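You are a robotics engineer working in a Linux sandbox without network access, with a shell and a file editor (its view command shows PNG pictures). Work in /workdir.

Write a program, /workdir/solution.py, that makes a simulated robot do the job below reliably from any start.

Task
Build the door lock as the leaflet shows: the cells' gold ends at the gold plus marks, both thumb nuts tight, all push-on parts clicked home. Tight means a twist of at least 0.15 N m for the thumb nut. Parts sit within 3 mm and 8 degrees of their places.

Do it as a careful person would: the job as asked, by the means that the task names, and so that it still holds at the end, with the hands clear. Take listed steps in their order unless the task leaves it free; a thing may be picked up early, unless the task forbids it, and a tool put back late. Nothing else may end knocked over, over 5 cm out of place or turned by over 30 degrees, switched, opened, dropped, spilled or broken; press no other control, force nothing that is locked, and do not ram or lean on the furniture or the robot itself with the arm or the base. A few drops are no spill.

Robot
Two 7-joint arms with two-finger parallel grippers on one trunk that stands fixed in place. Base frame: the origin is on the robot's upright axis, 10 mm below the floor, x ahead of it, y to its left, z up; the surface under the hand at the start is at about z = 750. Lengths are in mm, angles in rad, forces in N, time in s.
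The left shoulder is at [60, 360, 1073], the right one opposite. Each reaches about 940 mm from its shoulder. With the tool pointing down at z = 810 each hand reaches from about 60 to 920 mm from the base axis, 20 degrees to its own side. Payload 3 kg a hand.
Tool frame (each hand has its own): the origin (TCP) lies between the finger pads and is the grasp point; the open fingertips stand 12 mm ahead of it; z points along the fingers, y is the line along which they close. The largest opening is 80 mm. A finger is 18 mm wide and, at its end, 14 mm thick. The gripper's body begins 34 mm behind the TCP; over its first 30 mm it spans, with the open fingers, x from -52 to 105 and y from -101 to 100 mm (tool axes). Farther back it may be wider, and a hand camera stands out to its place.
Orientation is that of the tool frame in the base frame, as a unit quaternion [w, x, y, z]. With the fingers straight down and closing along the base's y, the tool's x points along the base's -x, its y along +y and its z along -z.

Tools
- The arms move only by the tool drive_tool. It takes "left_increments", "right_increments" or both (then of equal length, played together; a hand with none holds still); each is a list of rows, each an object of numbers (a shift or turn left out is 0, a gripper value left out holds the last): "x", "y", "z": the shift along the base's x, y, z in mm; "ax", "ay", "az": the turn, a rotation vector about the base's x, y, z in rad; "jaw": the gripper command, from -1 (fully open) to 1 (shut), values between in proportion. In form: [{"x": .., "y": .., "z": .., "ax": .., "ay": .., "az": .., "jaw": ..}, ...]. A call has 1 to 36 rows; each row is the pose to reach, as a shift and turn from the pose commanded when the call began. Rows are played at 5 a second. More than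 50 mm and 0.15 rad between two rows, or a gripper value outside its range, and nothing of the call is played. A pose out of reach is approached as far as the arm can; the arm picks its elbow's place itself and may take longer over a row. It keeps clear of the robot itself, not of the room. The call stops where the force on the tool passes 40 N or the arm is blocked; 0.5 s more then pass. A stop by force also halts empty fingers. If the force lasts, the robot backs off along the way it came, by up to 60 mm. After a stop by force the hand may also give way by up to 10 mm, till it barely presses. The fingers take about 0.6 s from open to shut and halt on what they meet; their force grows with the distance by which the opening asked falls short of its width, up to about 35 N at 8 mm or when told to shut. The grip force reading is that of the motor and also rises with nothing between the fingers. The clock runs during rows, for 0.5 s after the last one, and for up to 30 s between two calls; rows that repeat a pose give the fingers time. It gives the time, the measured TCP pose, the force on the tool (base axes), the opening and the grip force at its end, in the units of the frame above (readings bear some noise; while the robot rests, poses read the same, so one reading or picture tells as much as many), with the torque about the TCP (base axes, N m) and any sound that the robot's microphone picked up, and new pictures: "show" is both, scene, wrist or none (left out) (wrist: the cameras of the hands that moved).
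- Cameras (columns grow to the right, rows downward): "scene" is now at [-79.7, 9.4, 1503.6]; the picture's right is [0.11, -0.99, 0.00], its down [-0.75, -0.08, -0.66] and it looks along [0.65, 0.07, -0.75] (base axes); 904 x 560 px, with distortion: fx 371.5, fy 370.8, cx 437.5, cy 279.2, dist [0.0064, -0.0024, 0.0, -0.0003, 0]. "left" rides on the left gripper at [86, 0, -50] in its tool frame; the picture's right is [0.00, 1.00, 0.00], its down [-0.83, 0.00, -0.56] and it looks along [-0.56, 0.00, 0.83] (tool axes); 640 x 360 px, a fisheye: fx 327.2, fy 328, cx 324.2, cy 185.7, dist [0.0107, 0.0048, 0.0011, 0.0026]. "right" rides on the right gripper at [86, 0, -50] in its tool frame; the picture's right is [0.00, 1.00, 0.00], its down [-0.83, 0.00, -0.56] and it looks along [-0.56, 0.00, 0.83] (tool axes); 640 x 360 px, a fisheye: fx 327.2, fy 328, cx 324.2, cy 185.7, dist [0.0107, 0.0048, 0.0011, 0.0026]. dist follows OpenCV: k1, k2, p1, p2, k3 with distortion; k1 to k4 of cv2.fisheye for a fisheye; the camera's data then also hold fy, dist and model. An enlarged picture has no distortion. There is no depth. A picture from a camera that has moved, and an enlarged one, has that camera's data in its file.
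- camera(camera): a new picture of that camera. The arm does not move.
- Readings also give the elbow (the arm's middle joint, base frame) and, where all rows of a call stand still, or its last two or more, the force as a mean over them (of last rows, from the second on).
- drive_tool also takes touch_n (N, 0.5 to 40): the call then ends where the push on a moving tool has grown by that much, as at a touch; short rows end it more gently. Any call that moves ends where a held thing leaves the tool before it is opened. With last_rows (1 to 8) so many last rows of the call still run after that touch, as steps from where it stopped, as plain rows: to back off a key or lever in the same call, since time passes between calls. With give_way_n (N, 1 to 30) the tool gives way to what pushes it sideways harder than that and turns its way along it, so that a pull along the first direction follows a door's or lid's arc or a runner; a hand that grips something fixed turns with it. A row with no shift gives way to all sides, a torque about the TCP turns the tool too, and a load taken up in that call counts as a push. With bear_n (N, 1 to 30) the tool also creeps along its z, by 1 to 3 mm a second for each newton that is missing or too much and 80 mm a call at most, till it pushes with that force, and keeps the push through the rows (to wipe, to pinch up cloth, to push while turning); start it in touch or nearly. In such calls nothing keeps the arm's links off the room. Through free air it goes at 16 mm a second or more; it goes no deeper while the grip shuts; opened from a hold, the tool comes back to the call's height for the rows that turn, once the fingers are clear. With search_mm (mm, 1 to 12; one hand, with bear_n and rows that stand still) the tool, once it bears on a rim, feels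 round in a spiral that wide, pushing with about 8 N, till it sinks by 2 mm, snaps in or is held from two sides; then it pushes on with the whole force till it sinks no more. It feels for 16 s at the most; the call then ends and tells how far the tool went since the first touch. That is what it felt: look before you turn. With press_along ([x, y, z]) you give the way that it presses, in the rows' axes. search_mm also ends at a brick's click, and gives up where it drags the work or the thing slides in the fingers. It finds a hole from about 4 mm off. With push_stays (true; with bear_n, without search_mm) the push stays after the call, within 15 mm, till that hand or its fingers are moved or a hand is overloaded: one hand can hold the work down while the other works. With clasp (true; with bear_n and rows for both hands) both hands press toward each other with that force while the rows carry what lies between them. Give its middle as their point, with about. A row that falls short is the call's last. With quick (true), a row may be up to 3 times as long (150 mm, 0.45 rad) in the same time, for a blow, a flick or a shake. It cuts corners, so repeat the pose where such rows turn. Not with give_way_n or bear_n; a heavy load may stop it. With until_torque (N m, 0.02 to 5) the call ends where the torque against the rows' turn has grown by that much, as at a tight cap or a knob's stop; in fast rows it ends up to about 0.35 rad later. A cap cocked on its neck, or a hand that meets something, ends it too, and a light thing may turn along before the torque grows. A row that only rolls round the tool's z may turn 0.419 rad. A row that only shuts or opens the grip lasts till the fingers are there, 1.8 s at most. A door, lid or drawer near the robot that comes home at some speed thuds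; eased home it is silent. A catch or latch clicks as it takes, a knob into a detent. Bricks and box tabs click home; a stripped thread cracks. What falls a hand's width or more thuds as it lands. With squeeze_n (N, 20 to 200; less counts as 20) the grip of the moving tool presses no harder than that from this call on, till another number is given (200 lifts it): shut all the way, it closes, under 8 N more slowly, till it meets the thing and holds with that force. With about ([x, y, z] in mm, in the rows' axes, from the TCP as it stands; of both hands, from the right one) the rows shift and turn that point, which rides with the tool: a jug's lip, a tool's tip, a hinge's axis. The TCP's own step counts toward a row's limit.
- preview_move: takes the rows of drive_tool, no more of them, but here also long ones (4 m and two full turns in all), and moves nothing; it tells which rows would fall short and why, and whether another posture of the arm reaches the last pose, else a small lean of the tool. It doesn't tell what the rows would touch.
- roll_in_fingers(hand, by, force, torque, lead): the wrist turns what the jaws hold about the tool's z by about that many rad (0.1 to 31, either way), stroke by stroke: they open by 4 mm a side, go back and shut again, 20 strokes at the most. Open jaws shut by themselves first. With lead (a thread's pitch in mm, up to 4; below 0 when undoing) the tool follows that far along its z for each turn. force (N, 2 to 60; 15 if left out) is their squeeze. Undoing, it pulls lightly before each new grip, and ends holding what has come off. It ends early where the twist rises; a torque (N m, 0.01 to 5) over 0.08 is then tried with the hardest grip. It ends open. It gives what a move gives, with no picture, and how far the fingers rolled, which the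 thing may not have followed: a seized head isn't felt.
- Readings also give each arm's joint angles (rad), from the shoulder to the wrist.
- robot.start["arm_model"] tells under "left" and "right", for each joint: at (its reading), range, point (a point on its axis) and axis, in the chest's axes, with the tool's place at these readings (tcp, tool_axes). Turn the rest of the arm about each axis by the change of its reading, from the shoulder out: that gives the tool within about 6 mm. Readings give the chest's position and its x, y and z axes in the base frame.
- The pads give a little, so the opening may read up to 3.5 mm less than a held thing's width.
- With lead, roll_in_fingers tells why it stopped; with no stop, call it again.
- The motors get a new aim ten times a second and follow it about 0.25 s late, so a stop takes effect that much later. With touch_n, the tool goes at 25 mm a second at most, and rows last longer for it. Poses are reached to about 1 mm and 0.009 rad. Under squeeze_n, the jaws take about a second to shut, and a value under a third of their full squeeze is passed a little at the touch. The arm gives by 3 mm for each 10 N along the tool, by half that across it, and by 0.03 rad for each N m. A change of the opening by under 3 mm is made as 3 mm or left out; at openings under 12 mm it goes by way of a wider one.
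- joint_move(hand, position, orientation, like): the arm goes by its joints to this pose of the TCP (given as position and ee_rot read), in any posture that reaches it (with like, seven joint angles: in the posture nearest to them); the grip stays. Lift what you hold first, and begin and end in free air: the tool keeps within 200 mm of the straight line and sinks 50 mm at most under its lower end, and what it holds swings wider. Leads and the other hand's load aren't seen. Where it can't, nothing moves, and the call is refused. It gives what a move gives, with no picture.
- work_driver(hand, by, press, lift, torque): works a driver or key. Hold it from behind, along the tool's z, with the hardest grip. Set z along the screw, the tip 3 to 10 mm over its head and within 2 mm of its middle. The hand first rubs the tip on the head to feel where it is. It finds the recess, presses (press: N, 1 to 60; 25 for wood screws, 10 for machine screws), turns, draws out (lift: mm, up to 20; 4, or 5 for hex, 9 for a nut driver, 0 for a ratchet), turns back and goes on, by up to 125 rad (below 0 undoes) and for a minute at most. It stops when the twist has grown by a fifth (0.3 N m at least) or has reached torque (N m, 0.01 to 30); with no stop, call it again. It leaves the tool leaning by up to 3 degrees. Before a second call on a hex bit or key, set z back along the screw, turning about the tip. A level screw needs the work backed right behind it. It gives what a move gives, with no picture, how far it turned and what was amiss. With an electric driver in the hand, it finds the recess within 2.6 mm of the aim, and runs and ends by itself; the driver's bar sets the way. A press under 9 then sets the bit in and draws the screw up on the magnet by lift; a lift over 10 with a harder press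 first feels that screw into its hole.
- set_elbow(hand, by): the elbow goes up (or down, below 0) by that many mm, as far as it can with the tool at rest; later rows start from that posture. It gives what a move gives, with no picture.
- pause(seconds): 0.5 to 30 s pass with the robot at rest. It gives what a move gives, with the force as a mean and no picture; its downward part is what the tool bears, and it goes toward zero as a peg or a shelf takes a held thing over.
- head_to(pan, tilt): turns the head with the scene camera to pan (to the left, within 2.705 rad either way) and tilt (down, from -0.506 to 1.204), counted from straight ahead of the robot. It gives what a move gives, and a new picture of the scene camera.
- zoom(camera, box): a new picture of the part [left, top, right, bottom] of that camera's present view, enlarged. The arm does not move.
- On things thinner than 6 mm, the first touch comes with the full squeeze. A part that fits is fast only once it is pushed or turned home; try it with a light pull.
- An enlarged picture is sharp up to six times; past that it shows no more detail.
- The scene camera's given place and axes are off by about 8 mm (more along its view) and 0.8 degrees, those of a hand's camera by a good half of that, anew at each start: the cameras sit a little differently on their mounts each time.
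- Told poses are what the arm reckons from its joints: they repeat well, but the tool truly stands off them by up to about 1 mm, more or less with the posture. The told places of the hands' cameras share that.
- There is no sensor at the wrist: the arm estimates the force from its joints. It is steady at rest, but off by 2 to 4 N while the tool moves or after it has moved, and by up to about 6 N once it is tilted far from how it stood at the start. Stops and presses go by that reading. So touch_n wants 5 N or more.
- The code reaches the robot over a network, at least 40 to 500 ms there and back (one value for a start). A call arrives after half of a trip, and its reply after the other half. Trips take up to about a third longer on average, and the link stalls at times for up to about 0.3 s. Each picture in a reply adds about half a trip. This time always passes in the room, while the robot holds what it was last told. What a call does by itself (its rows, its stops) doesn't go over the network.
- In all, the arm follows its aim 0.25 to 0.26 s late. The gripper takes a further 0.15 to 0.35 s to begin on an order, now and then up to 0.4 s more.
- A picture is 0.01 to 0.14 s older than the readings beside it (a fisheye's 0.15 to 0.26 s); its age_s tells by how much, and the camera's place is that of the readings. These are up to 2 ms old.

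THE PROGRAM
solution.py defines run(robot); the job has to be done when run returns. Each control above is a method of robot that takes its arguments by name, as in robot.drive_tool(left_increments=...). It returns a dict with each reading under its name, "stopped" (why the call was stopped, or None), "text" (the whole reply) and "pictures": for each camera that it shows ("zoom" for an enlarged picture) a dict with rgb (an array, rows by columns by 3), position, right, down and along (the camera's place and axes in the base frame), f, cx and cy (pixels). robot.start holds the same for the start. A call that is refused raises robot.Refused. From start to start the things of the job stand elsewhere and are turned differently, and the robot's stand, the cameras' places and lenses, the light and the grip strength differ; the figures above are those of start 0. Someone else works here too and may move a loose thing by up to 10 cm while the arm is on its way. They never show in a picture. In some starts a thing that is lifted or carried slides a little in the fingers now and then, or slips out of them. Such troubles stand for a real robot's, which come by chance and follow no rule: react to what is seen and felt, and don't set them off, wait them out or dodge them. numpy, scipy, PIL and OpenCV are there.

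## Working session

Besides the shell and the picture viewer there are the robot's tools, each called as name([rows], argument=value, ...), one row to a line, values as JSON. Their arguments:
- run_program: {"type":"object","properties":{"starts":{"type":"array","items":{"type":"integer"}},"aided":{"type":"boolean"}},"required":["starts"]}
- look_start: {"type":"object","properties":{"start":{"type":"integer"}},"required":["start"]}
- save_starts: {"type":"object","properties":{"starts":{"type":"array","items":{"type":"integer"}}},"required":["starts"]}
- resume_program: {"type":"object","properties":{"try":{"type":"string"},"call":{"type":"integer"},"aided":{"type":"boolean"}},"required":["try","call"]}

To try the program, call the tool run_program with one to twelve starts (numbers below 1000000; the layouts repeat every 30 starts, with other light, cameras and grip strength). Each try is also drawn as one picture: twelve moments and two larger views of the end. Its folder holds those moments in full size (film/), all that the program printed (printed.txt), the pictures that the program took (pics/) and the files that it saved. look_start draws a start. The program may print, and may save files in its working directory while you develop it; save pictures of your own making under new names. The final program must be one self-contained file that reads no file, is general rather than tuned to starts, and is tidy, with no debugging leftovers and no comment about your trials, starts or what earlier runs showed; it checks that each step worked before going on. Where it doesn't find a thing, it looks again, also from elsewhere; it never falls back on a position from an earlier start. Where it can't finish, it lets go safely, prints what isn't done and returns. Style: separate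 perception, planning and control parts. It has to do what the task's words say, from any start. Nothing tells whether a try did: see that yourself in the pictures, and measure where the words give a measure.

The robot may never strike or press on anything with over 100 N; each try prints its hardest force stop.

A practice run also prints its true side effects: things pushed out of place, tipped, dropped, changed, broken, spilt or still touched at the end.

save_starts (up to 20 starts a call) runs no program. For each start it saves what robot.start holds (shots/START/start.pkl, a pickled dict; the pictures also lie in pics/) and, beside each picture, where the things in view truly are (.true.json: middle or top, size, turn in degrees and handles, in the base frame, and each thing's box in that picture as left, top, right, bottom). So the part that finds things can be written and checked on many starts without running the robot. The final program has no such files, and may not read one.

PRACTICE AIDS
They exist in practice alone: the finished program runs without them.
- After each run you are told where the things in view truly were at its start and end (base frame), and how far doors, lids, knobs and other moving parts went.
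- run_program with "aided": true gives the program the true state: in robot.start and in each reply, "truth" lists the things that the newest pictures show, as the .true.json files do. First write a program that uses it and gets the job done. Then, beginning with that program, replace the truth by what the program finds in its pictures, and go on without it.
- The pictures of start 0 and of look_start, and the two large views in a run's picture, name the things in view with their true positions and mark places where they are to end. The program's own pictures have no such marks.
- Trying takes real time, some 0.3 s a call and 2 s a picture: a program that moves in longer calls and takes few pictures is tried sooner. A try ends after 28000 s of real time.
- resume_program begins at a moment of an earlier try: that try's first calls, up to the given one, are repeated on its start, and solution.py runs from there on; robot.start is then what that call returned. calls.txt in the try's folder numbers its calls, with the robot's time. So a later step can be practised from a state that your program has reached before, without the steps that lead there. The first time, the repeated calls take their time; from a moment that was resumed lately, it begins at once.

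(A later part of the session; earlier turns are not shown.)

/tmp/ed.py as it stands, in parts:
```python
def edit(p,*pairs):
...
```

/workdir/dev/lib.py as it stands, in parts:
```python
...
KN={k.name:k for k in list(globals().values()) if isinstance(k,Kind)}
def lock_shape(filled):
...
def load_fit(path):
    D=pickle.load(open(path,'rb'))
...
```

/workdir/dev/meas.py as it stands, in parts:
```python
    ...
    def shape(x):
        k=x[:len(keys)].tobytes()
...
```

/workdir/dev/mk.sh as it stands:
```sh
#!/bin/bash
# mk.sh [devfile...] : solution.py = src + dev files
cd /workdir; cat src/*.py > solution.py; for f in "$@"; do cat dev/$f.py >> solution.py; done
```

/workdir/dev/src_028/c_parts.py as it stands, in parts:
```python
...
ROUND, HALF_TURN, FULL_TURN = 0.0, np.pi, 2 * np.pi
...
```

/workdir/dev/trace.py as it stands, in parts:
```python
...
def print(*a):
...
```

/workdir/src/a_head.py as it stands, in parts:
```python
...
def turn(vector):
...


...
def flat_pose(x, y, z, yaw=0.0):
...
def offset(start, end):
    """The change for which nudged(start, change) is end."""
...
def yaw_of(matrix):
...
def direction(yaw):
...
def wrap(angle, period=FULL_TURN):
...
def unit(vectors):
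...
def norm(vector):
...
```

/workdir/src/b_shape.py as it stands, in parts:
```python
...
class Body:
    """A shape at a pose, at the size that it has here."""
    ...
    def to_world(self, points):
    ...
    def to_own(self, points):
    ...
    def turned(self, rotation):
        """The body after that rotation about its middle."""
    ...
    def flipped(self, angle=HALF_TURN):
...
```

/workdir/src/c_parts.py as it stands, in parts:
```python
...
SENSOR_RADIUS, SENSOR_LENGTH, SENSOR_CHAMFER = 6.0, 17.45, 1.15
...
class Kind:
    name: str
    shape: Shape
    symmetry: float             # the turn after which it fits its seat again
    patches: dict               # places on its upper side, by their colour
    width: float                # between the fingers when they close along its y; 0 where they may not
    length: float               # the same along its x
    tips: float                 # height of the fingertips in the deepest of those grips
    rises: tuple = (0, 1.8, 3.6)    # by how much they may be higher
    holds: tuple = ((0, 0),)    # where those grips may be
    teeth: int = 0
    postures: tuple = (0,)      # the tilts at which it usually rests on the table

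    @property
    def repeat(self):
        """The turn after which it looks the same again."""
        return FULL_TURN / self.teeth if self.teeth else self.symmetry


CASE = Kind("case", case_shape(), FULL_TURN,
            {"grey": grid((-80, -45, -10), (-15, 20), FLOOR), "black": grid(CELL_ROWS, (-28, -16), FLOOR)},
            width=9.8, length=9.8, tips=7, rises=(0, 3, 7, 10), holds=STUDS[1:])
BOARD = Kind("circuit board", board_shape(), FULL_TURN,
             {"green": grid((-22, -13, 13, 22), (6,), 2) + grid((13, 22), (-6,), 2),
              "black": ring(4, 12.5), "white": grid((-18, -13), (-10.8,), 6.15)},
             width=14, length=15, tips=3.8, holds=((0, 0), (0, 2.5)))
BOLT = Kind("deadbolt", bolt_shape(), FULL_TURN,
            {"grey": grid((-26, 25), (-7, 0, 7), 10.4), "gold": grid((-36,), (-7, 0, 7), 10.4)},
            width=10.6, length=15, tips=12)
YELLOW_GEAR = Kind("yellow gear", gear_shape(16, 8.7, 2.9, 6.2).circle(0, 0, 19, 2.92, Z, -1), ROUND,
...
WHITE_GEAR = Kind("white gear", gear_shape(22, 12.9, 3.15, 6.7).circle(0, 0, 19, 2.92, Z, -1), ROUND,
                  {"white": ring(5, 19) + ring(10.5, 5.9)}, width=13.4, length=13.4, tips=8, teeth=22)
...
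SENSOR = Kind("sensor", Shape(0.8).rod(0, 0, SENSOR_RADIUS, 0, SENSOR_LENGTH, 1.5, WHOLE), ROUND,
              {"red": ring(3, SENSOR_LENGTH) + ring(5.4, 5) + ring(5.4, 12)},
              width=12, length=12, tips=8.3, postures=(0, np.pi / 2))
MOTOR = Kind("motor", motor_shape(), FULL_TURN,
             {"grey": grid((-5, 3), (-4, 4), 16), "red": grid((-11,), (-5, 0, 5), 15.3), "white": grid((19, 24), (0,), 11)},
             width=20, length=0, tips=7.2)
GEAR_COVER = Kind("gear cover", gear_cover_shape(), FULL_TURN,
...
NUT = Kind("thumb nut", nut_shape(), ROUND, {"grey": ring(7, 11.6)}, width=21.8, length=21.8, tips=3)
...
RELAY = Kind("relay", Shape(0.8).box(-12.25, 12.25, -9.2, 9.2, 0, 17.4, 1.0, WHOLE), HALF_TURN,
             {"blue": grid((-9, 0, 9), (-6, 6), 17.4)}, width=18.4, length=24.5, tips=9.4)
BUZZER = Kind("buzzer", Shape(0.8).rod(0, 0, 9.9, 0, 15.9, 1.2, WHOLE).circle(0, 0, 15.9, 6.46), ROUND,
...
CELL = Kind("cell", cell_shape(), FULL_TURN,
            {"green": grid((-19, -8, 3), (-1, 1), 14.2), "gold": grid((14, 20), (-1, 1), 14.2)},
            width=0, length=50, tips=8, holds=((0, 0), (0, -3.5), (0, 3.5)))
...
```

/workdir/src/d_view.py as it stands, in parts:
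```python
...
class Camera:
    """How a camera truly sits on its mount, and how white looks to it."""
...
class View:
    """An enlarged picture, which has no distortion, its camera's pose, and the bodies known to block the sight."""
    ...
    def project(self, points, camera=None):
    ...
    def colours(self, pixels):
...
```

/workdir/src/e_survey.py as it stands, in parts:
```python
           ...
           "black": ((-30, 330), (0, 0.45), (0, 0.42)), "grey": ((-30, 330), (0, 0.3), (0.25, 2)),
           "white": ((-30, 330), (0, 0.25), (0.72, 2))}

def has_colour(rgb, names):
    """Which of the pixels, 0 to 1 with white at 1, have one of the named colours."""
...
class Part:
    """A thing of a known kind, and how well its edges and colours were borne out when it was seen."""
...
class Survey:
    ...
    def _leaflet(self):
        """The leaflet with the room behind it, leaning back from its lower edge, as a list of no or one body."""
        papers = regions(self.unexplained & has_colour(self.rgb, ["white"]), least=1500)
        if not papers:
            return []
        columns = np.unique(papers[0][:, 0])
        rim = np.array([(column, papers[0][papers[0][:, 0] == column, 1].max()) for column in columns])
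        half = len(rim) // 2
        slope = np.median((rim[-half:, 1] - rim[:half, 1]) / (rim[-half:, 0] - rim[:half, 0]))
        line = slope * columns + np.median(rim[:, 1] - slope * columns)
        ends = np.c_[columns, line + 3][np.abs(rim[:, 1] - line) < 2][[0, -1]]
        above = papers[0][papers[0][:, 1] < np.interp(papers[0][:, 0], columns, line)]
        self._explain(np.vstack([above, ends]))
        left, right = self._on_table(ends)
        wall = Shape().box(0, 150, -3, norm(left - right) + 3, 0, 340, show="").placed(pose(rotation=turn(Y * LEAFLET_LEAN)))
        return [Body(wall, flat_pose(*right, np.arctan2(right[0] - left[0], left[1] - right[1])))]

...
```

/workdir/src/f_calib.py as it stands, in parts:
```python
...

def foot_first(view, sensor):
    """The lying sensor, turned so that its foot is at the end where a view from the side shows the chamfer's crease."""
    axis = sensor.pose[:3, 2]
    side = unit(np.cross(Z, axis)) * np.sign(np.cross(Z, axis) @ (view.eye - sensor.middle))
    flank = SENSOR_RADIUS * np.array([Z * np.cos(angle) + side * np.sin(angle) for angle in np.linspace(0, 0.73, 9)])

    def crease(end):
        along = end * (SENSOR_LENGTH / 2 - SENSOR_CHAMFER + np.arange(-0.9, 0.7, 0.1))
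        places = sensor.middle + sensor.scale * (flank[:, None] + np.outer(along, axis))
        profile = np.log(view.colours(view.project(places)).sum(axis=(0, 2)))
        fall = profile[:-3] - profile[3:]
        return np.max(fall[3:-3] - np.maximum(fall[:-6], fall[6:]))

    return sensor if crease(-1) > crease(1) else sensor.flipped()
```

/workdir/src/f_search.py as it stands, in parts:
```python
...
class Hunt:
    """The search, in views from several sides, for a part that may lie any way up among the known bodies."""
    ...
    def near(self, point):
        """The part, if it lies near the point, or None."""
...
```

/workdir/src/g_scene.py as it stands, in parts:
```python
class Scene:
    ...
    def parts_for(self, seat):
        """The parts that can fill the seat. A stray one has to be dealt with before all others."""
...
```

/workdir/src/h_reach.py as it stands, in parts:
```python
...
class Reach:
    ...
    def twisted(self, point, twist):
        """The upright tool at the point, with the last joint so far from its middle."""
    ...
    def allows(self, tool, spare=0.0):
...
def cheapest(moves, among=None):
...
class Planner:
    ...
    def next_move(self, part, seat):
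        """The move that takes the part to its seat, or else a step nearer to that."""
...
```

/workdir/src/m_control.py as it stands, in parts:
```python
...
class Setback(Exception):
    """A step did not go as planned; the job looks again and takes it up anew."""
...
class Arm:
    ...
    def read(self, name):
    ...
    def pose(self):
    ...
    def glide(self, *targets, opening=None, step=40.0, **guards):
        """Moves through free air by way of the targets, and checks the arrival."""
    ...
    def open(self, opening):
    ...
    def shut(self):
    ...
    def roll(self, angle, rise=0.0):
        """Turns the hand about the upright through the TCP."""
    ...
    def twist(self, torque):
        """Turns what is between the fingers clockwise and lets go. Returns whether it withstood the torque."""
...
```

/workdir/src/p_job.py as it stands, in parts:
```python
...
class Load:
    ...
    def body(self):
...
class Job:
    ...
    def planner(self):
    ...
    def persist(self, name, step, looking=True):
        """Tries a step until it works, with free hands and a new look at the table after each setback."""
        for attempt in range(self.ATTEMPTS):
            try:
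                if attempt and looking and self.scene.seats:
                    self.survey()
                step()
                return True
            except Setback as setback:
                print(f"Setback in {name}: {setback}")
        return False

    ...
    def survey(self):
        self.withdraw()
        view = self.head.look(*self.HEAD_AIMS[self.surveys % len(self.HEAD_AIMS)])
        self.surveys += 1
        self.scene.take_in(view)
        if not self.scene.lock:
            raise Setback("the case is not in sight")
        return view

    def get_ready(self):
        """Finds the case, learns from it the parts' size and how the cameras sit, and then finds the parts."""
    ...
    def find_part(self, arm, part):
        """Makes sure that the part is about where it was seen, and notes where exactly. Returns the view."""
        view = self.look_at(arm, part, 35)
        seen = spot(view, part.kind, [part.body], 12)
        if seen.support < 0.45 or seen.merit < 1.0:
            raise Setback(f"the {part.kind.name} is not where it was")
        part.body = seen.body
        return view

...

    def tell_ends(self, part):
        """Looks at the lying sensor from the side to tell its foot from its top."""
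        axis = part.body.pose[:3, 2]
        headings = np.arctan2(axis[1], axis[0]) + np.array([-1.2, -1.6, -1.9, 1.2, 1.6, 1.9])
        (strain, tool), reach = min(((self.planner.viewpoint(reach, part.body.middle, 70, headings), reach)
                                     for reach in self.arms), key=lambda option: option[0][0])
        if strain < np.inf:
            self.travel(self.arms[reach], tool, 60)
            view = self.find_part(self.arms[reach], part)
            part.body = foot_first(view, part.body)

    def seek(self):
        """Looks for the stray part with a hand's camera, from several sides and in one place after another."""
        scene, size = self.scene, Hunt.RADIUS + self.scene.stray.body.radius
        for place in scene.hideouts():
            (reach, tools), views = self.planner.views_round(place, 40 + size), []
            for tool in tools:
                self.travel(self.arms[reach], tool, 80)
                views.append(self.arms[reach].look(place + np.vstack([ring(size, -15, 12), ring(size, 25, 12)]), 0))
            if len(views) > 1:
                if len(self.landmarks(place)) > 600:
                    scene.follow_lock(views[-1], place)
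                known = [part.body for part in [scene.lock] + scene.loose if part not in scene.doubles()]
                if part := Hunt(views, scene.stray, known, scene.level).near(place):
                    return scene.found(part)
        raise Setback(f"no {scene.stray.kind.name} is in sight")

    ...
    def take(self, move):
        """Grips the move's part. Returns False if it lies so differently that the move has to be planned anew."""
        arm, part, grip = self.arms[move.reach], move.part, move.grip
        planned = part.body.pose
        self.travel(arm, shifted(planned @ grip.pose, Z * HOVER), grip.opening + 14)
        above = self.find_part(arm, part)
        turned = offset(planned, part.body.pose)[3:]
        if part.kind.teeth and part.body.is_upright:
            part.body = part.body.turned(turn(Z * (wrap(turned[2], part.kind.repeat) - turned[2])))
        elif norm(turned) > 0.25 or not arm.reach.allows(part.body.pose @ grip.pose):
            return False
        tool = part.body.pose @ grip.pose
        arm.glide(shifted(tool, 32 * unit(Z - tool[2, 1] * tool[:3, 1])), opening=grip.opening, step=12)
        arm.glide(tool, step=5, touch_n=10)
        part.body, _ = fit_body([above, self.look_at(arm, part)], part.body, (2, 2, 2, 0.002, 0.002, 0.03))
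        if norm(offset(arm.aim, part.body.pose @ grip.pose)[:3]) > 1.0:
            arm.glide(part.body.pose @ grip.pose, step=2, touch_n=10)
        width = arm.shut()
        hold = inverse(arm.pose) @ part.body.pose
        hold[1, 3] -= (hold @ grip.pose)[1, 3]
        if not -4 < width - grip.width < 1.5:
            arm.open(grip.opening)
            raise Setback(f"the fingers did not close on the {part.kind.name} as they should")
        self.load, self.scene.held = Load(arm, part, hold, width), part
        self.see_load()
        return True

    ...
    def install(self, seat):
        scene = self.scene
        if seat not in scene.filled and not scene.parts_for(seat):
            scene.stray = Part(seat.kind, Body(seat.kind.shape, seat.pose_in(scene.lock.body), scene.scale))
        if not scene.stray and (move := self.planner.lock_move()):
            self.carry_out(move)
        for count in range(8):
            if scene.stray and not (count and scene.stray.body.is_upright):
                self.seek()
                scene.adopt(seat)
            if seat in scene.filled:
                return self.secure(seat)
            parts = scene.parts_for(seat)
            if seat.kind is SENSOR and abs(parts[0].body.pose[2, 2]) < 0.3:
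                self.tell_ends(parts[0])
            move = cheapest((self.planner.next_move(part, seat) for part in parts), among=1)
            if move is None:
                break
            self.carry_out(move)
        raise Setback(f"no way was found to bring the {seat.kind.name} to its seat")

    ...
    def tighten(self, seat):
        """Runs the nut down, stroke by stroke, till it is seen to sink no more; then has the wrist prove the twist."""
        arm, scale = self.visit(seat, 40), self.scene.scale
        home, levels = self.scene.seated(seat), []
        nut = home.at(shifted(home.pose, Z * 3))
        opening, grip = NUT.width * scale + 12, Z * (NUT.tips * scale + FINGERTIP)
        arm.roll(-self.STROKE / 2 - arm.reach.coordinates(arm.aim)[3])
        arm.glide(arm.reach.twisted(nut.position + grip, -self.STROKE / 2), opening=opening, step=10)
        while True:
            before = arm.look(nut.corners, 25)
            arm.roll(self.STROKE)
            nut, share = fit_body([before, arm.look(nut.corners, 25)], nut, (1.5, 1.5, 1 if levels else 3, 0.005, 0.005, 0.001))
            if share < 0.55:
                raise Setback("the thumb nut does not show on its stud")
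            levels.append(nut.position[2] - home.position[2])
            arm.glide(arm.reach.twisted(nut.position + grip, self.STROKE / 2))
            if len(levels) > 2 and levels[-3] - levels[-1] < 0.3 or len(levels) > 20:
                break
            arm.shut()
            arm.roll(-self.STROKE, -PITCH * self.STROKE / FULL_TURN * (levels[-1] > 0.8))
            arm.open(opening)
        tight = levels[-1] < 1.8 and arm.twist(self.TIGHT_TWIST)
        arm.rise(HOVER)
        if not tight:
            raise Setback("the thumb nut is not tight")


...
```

View /tmp/a.png

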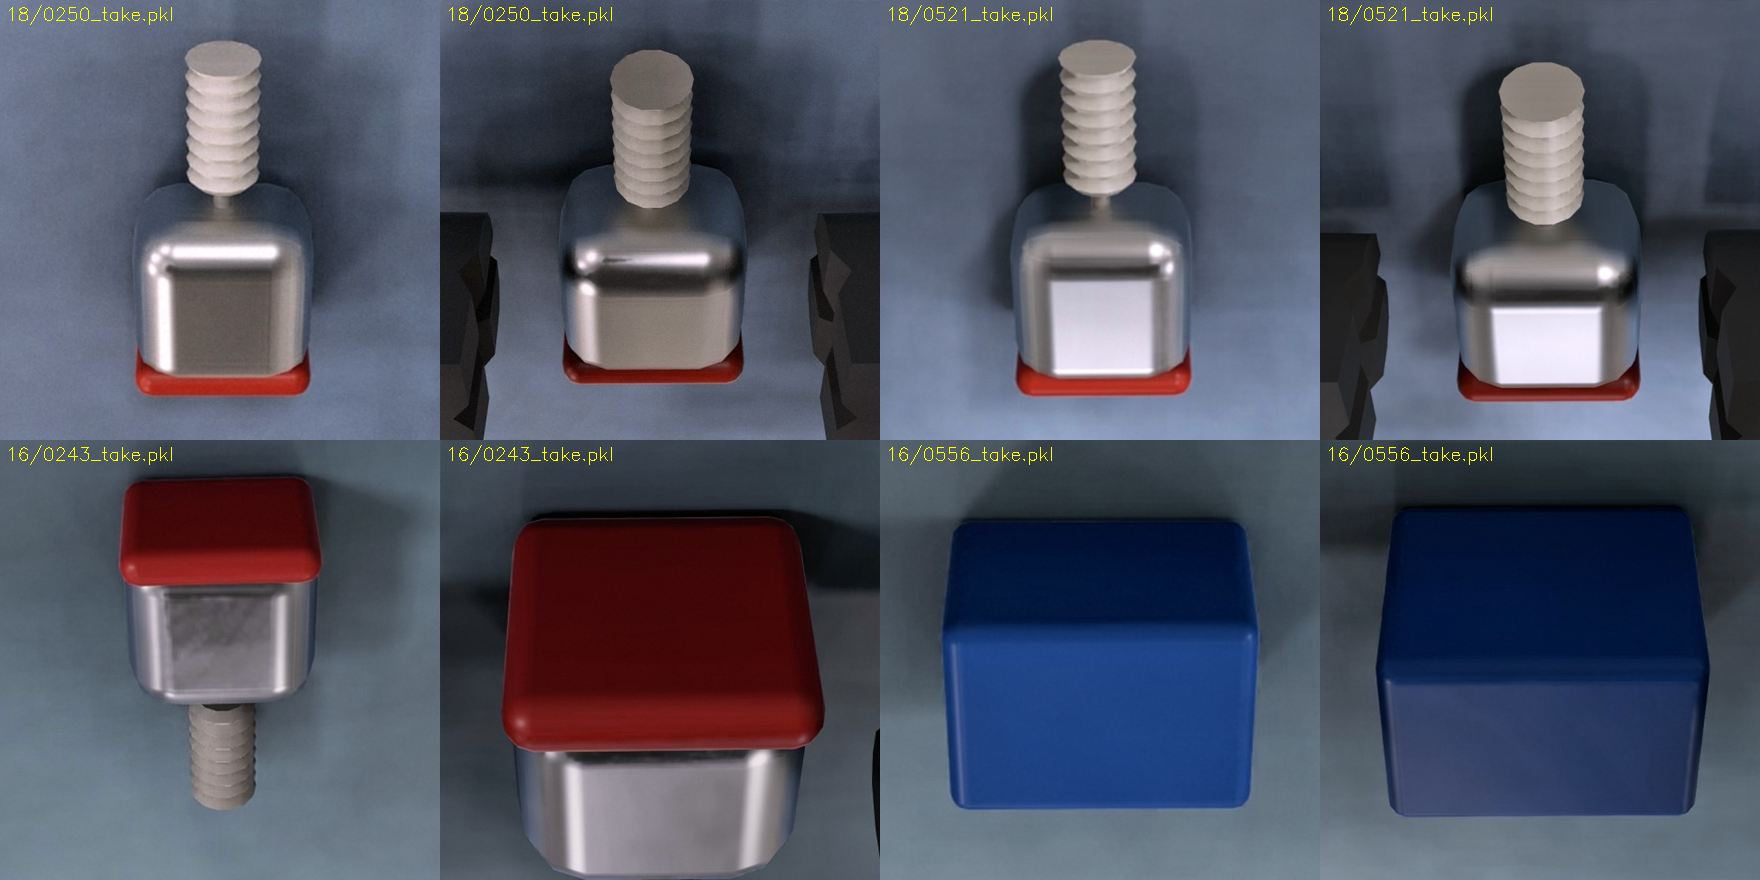

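```bash
cd /workdir && cat dev/ed.py
cat > /tmp/p1.py <<'E'
exec(open('/workdir/dev/ed.py').read())
edit('/workdir/src/e_survey.py','''           "white": ((-30, 330), (0, 0.25), (0.72, 2))}''','''           "white": ((-30, 330), (0, 0.25), (0.5, 2)), "paper": ((-30, 330), (0, 0.25), (0.72, 2))}''',
 'has_colour(self.rgb, ["white"]), least=1500','has_colour(self.rgb, ["paper"]), least=1500')
s=open('/workdir/src/f_calib.py').read()
s=s[:s.index('def foot_first')]+'''def foot_first(view, sensor):
    """The sensor, flipped if need be so that its foot is the chamfered end, whose shade changes at two sharp creases."""
    facing = unit(view.eye - sensor.middle) @ sensor.pose[:3, 2]
    if abs(facing) < 0.5:
        return sensor
    sensor = sensor.flipped() if facing > 0 else sensor
    x, y, _ = sensor.to_own(view.eye)
    outward = np.array([direction(np.arctan2(y, x) + angle) for angle in np.linspace(-0.9, 0.9, 37)])
    along = SENSOR_CHAMFER * np.arange(-22, 13)[:, None] / 10
    places = outward[:, None] * (SENSOR_RADIUS + along) + Z * (SENSOR_CHAMFER + along)
    shades = gaussian_filter1d(view.colours(view.project(sensor.to_world(places))), 2, axis=0)
    steps = np.linalg.norm(np.diff(shades, axis=1), axis=2)
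    shares = np.convolve(np.mean(steps / (steps.sum(axis=1, keepdims=True) + 5), axis=0), np.ones(3), "same")
    creased = np.max(shares[6:-16] + shares[16:-6] - 2 * shares[11:-11])
    return sensor if creased > 0.33 else sensor.flipped()
'''
open('/workdir/src/f_calib.py','w').write(s)
edit('/workdir/src/c_parts.py','''    postures: tuple = (0,)      # the tilts at which it usually rests on the table
''','''    postures: tuple = (0,)      # the tilts at which it usually rests on the table
    two_faced: bool = False     # whether it looks much the same upside down
''','''        return FULL_TURN / self.teeth if self.teeth else self.symmetry
''','''        return FULL_TURN / self.teeth if self.teeth else self.symmetry

    def alike(self, body, wanted):
        """Of the bodies that look like this one, that which is turned most nearly as the wanted pose."""
        def spun(body):
            axis, repeat = self.shape.frame[:3, 2], 0 if self is CELL else self.repeat
            step = body.pose[:3, :3].T @ wanted[:3, :3]
            spin = yaw_of(self.shape.frame[:3, :3].T @ step @ self.shape.frame[:3, :3])
            return body.turned(turn(body.pose[:3, :3] @ axis * (spin - wrap(spin, repeat) if repeat else spin)))

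        bodies = map(spun, [body, body.flipped()] if self.two_faced else [body])
        return min(bodies, key=lambda body: norm(offset(body.pose, wanted)[3:]))
''','tips=8.3, postures=(0, np.pi / 2))','tips=8.3, postures=(0, np.pi / 2), two_faced=True)',
'width=20, length=0, tips=7.2)','width=20, length=0, tips=7.2, two_faced=True)','length=24.5, tips=9.4)','length=24.5, tips=9.4, two_faced=True)')
edit('/workdir/src/p_job.py',('        if seen.support < 0.45 or','        return view\n\n    def landmarks'),'''        if seen.support + 0.3 * seen.colour < 0.75:
            raise Setback(f"the {part.kind.name} is not where it was")
        part.body = part.kind.alike(seen.body, part.body.pose)
        if part.kind is SENSOR:
            part.body = foot_first(view, part.body)
''',('    def tell_ends','    def seek'),'',
('        turned = offset(planned, part.body.pose)[3:]','            return False'),'''        if norm(offset(planned, part.body.pose)[3:]) > 0.25 or not arm.reach.allows(part.body.pose @ grip.pose):
''',('            parts = scene.parts_for(seat)\n','            if move is None'),'''            move = cheapest((self.planner.next_move(part, seat) for part in scene.parts_for(seat)), among=1)
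''',('            if len(levels) > 2 and levels[-3]','            arm.shut()\n            arm.roll(-self.STROKE, '),'''            stalled = len(levels) > 2 and levels[-3] - levels[-1] < 0.3 and levels[-1] < 1.8
            if (tight := stalled and arm.twist(self.TIGHT_TWIST)) or len(levels) > 20:
                break
            if stalled:
                arm.glide(arm.reach.twisted(nut.position + grip, self.STROKE / 2), opening=opening)
''','''        tight = levels[-1] < 1.8 and arm.twist(self.TIGHT_TWIST)
''','')
E
python /tmp/p1.py && grep -n "def tighten" -A32 src/p_job.py
```

```text
def edit(p,*pairs):
    p='/workdir/'+p; s=open(p).read()
    for a,b in zip(pairs[::2],pairs[1::2]):
        if isinstance(a,tuple):
            i=s.index(a[0]); j=s.index(a[1],i+1) if a[1] else len(s); s=s[:i]+b+s[j:]
        else:
            assert s.count(a)==1,(s.count(a),a); s=s.replace(a,b)
    open(p,'w').write(s)Traceback (most recent call last):
  File "/tmp/p1.py", line 2, in <module>
    edit('/workdir/src/e_survey.py','''           "white": ((-30, 330), (0, 0.25), (0.72, 2))}''','''           "white": ((-30, 330), (0, 0.25), (0.5, 2)), "paper": ((-30, 330), (0, 0.25), (0.72, 2))}''',
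    ~~~~^^^^^^^^^^^^^^^^^^^^^^^^^^^^^^^^^^^^^^^^^^^^^^^^^^^^^^^^^^^^^^^^^^^^^^^^^^^^^^^^^^^^^^^^^^^^^^^^^^^^^^^^^^^^^^^^^^^^^^^^^^^^^^^^^^^^^^^^^^^^^^^^^^^^^^^^^^^^^^^^^^^^^^^^^^^^^^^^^^^^^^^^^^^^^^^^^^^^
     'has_colour(self.rgb, ["white"]), least=1500','has_colour(self.rgb, ["paper"]), least=1500')
     ^^^^^^^^^^^^^^^^^^^^^^^^^^^^^^^^^^^^^^^^^^^^^^^^^^^^^^^^^^^^^^^^^^^^^^^^^^^^^^^^^^^^^^^^^^^^
  File "<string>", line 2, in edit
FileNotFoundError: [Errno 2] No such file or directory: '/workdir//workdir/src/e_survey.py'
```

```bash
cd /workdir && sed -i "s#p='/workdir/'+p;#p=p if p[0]=='/' else '/workdir/'+p;#" dev/ed.py && python /tmp/p1.py && grep -n "def tighten" -A32 src/p_job.py && export OMP_NUM_THREADS=1 && cat > /tmp/s5.py <<'E'
exec(open('/workdir/dev/lib.py').read())
S=pickle.load(open('/workdir/dev/sensors.pkl','rb'))
for s,t,p,m,w,P,sc in S:
    if 'hu' in t or s=='17': continue
    v=View(dict(p,rgb=cv2.imdecode(p['rgb'],1)),Camera(m,w)); b=Body(SENSOR.shape,P,sc)
    if norm(offset(P,foot_first(v,b).pose))>0.01: print(s,t,end=', ')
for k in (CELL,WHITE_GEAR,RELAY,MOTOR,NUT,BOARD):
    b=Body(k.shape,flat_pose(500,0,750,0.3)); print(k.name,offset(b.pose,k.alike(b.turned(turn(Z*3)),b.pose).pose)[3:],offset(b.pose,k.alike(b.flipped(3),b.pose).pose)[3:])
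E
python /tmp/s5.py; cat dev/t_survey.py; dev/mk.sh trace
```

```text
386:    def tighten(self, seat):
387-        """Runs the nut down, stroke by stroke, till it is seen to sink no more; then has the wrist prove the twist."""
388-        arm, scale = self.visit(seat, 40), self.scene.scale
389-        home, levels = self.scene.seated(seat), []
390-        nut = home.at(shifted(home.pose, Z * 3))
391-        opening, grip = NUT.width * scale + 12, Z * (NUT.tips * scale + FINGERTIP)
392-        arm.roll(-self.STROKE / 2 - arm.reach.coordinates(arm.aim)[3])
393-        arm.glide(arm.reach.twisted(nut.position + grip, -self.STROKE / 2), opening=opening, step=10)
394-        while True:
395-            before = arm.look(nut.corners, 25)
396-            arm.roll(self.STROKE)
397-            nut, share = fit_body([before, arm.look(nut.corners, 25)], nut, (1.5, 1.5, 1 if levels else 3, 0.005, 0.005, 0.001))
398-            if share < 0.55:
399-                raise Setback("the thumb nut does not show on its stud")
400-            levels.append(nut.position[2] - home.position[2])
401-            arm.glide(arm.reach.twisted(nut.position + grip, self.STROKE / 2))
402-            stalled = len(levels) > 2 and levels[-3] - levels[-1] < 0.3 and levels[-1] < 1.8
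403-            if (tight := stalled and arm.twist(self.TIGHT_TWIST)) or len(levels) > 20:
404-                break
405-            if stalled:
406-                arm.glide(arm.reach.twisted(nut.position + grip, self.STROKE / 2), opening=opening)
407-            arm.shut()
408-            arm.roll(-self.STROKE, -PITCH * self.STROKE / FULL_TURN * (levels[-1] > 0.8))
409-            arm.open(opening)
410-        arm.rise(HOVER)
411-        if not tight:
412-            raise Setback("the thumb nut is not tight")
413-
414-
415-def run(robot):
416-    Job(robot).run()
14 0205_sp, 14 0218_sp, 14 0294_sp, 14 0302_sp, 14 0370_sp, 14 0383_sp, 14 0460_sp, 14 0472_sp, 14 0481_sp, 14 0511_sp, 14 0519_sp, 14 0541_sp, 14 0554_sp, cell [-0. -0.  3.] [ 0.  0. -0.]
white gear [ 0.     0.    -0.142] [ 3. -0.  0.]
relay [ 0.     0.    -0.142] [-0.142  0.     0.   ]
motor [0. 0. 3.] [-0.142  0.     0.   ]
thumb nut [0. 0. 0.] [ 3. -0.  0.]
circuit board [0. 0. 3.] [ 3.  0. -0.]
exec(open('/workdir/dev/lib.py').read())
import time
NAMES={'door lock case':CASE,'steel deadbolt':BOLT,'black spindle gear':BLACK_GEAR,'white drive gear':WHITE_GEAR,'yellow worm gear':YELLOW_GEAR,'green circuit board':BOARD,'gear cover':GEAR_COVER,'penlight cell':CELL,'small motor':MOTOR,'red heat sensor':LYING_SENSOR,'thumb nut':NUT,'bronze knob':KNOB,'green push button':BUTTON,'blue radio module':RELAY,'buzzer':BUZZER,'battery cover':CELL_COVER}
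SMALL=[BOARD,BOLT,YELLOW_GEAR,WHITE_GEAR,BLACK_GEAR,LYING_SENSOR,SENSOR,MOTOR,NUT,NUT,BUTTON,KNOB,RELAY,BUZZER]+[CELL]*4
if __name__=='__main__':
  for f in sys.argv[1:]:
    D=pickle.load(open(f+'/data.pkl','rb')); t=time.time()
    S=Survey(View(stitch(D['tiles'])),740); t1=time.time()-t
    F=S.find([CASE],(0.94,1,1.06)); A=S.all; sc=F[0].body.scale; t2=time.time()-t
    for g in ([GEAR_COVER,CELL_COVER],SMALL): F+=S.find(g,(sc,)); A=A+S.all
    print(f,'scale',round(sc,3),'n',len(F),'t',round(t1,1),round(t2,1),round(time.time()-t,1),'leaflet',S.leaflet[0].corners[[0,2],:2].round().tolist(),'white',S.white)
    print('   low:',[(s.kind.name,round(float(s.support),2),round(float(s.colour),2)) for s in F if s.merit<1.35])
    print('   rej:',[(s.kind.name,round(float(s.support),2),round(float(s.colour),2),min(F,key=lambda q:norm(q.body.middle-s.body.middle)).kind.name) for s in A if s.merit>1.1 and not any(s is q for q in F)])
    T=D['truth'][0]; off=F[0].body.middle-T[0]['centre']; bad=[]
    for th in T:
        k=NAMES.get(th['name']); c=[s for s in F if s.kind is k]
        if k is None: continue
        if not c: bad.append((k.name,'missing')); continue
        s=min(c,key=lambda s:norm(s.body.middle-off-th['centre'])); d=norm((s.body.middle-off-th['centre'])[:2])
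        dy=np.degrees(wrap(yaw_of(s.body.pose)-np.radians(th['yaw']+(90 if k is CELL else 0)),k.symmetry)) if k.symmetry else 0
        if d>15 or abs(dy)>8: bad.append((k.name,round(d),round(dy)))
    print('   off',off.round(),'bad',bad)
```

```bash
cd /workdir && mkdir -p dev/hunts && cat > dev/t_hunt.py <<'E'
exec(open('/workdir/dev/lib.py').read())
def load_hunt(f):
    V,a,b,D=load_fit(f); K=[Body(lock_shape(D['filled']) if n=='lock' else KN[n].shape,P,D['scale']) for n,P in D['known']]
    return Hunt(V,Part(KN[D['name']],a),K,D['level']),D
if __name__=='__main__' and len(sys.argv)>1:
  for f in sys.argv[1:]:
    H,D=load_hunt(f); T=[]; ex=H._examine
    def e(g):
        r=ex(g); T.append(r[1].body.pose); return r
    H._examine=e; r=H.near(D['point'])
    pickle.dump((f,T),open('/workdir/dev/hunts/'+f.split('/')[-3]+'_'+f.split('/')[-1],'wb'))
E
F=""; for s in 13 14 15 16 17; do F="$F $(ls runs/030_start$s/fits/*_hunt.pkl | head -9)"; done; F="$F $(ls runs/030_start18/fits/*_hunt.pkl | sed -n '1,9p;15p;23p;31,36p')"; echo $F | wc -w; OMP_NUM_THREADS=1 nohup nice -n 19 python dev/t_hunt.py $F > /tmp/hunt.log 2>&1 &
```

```text
57
```

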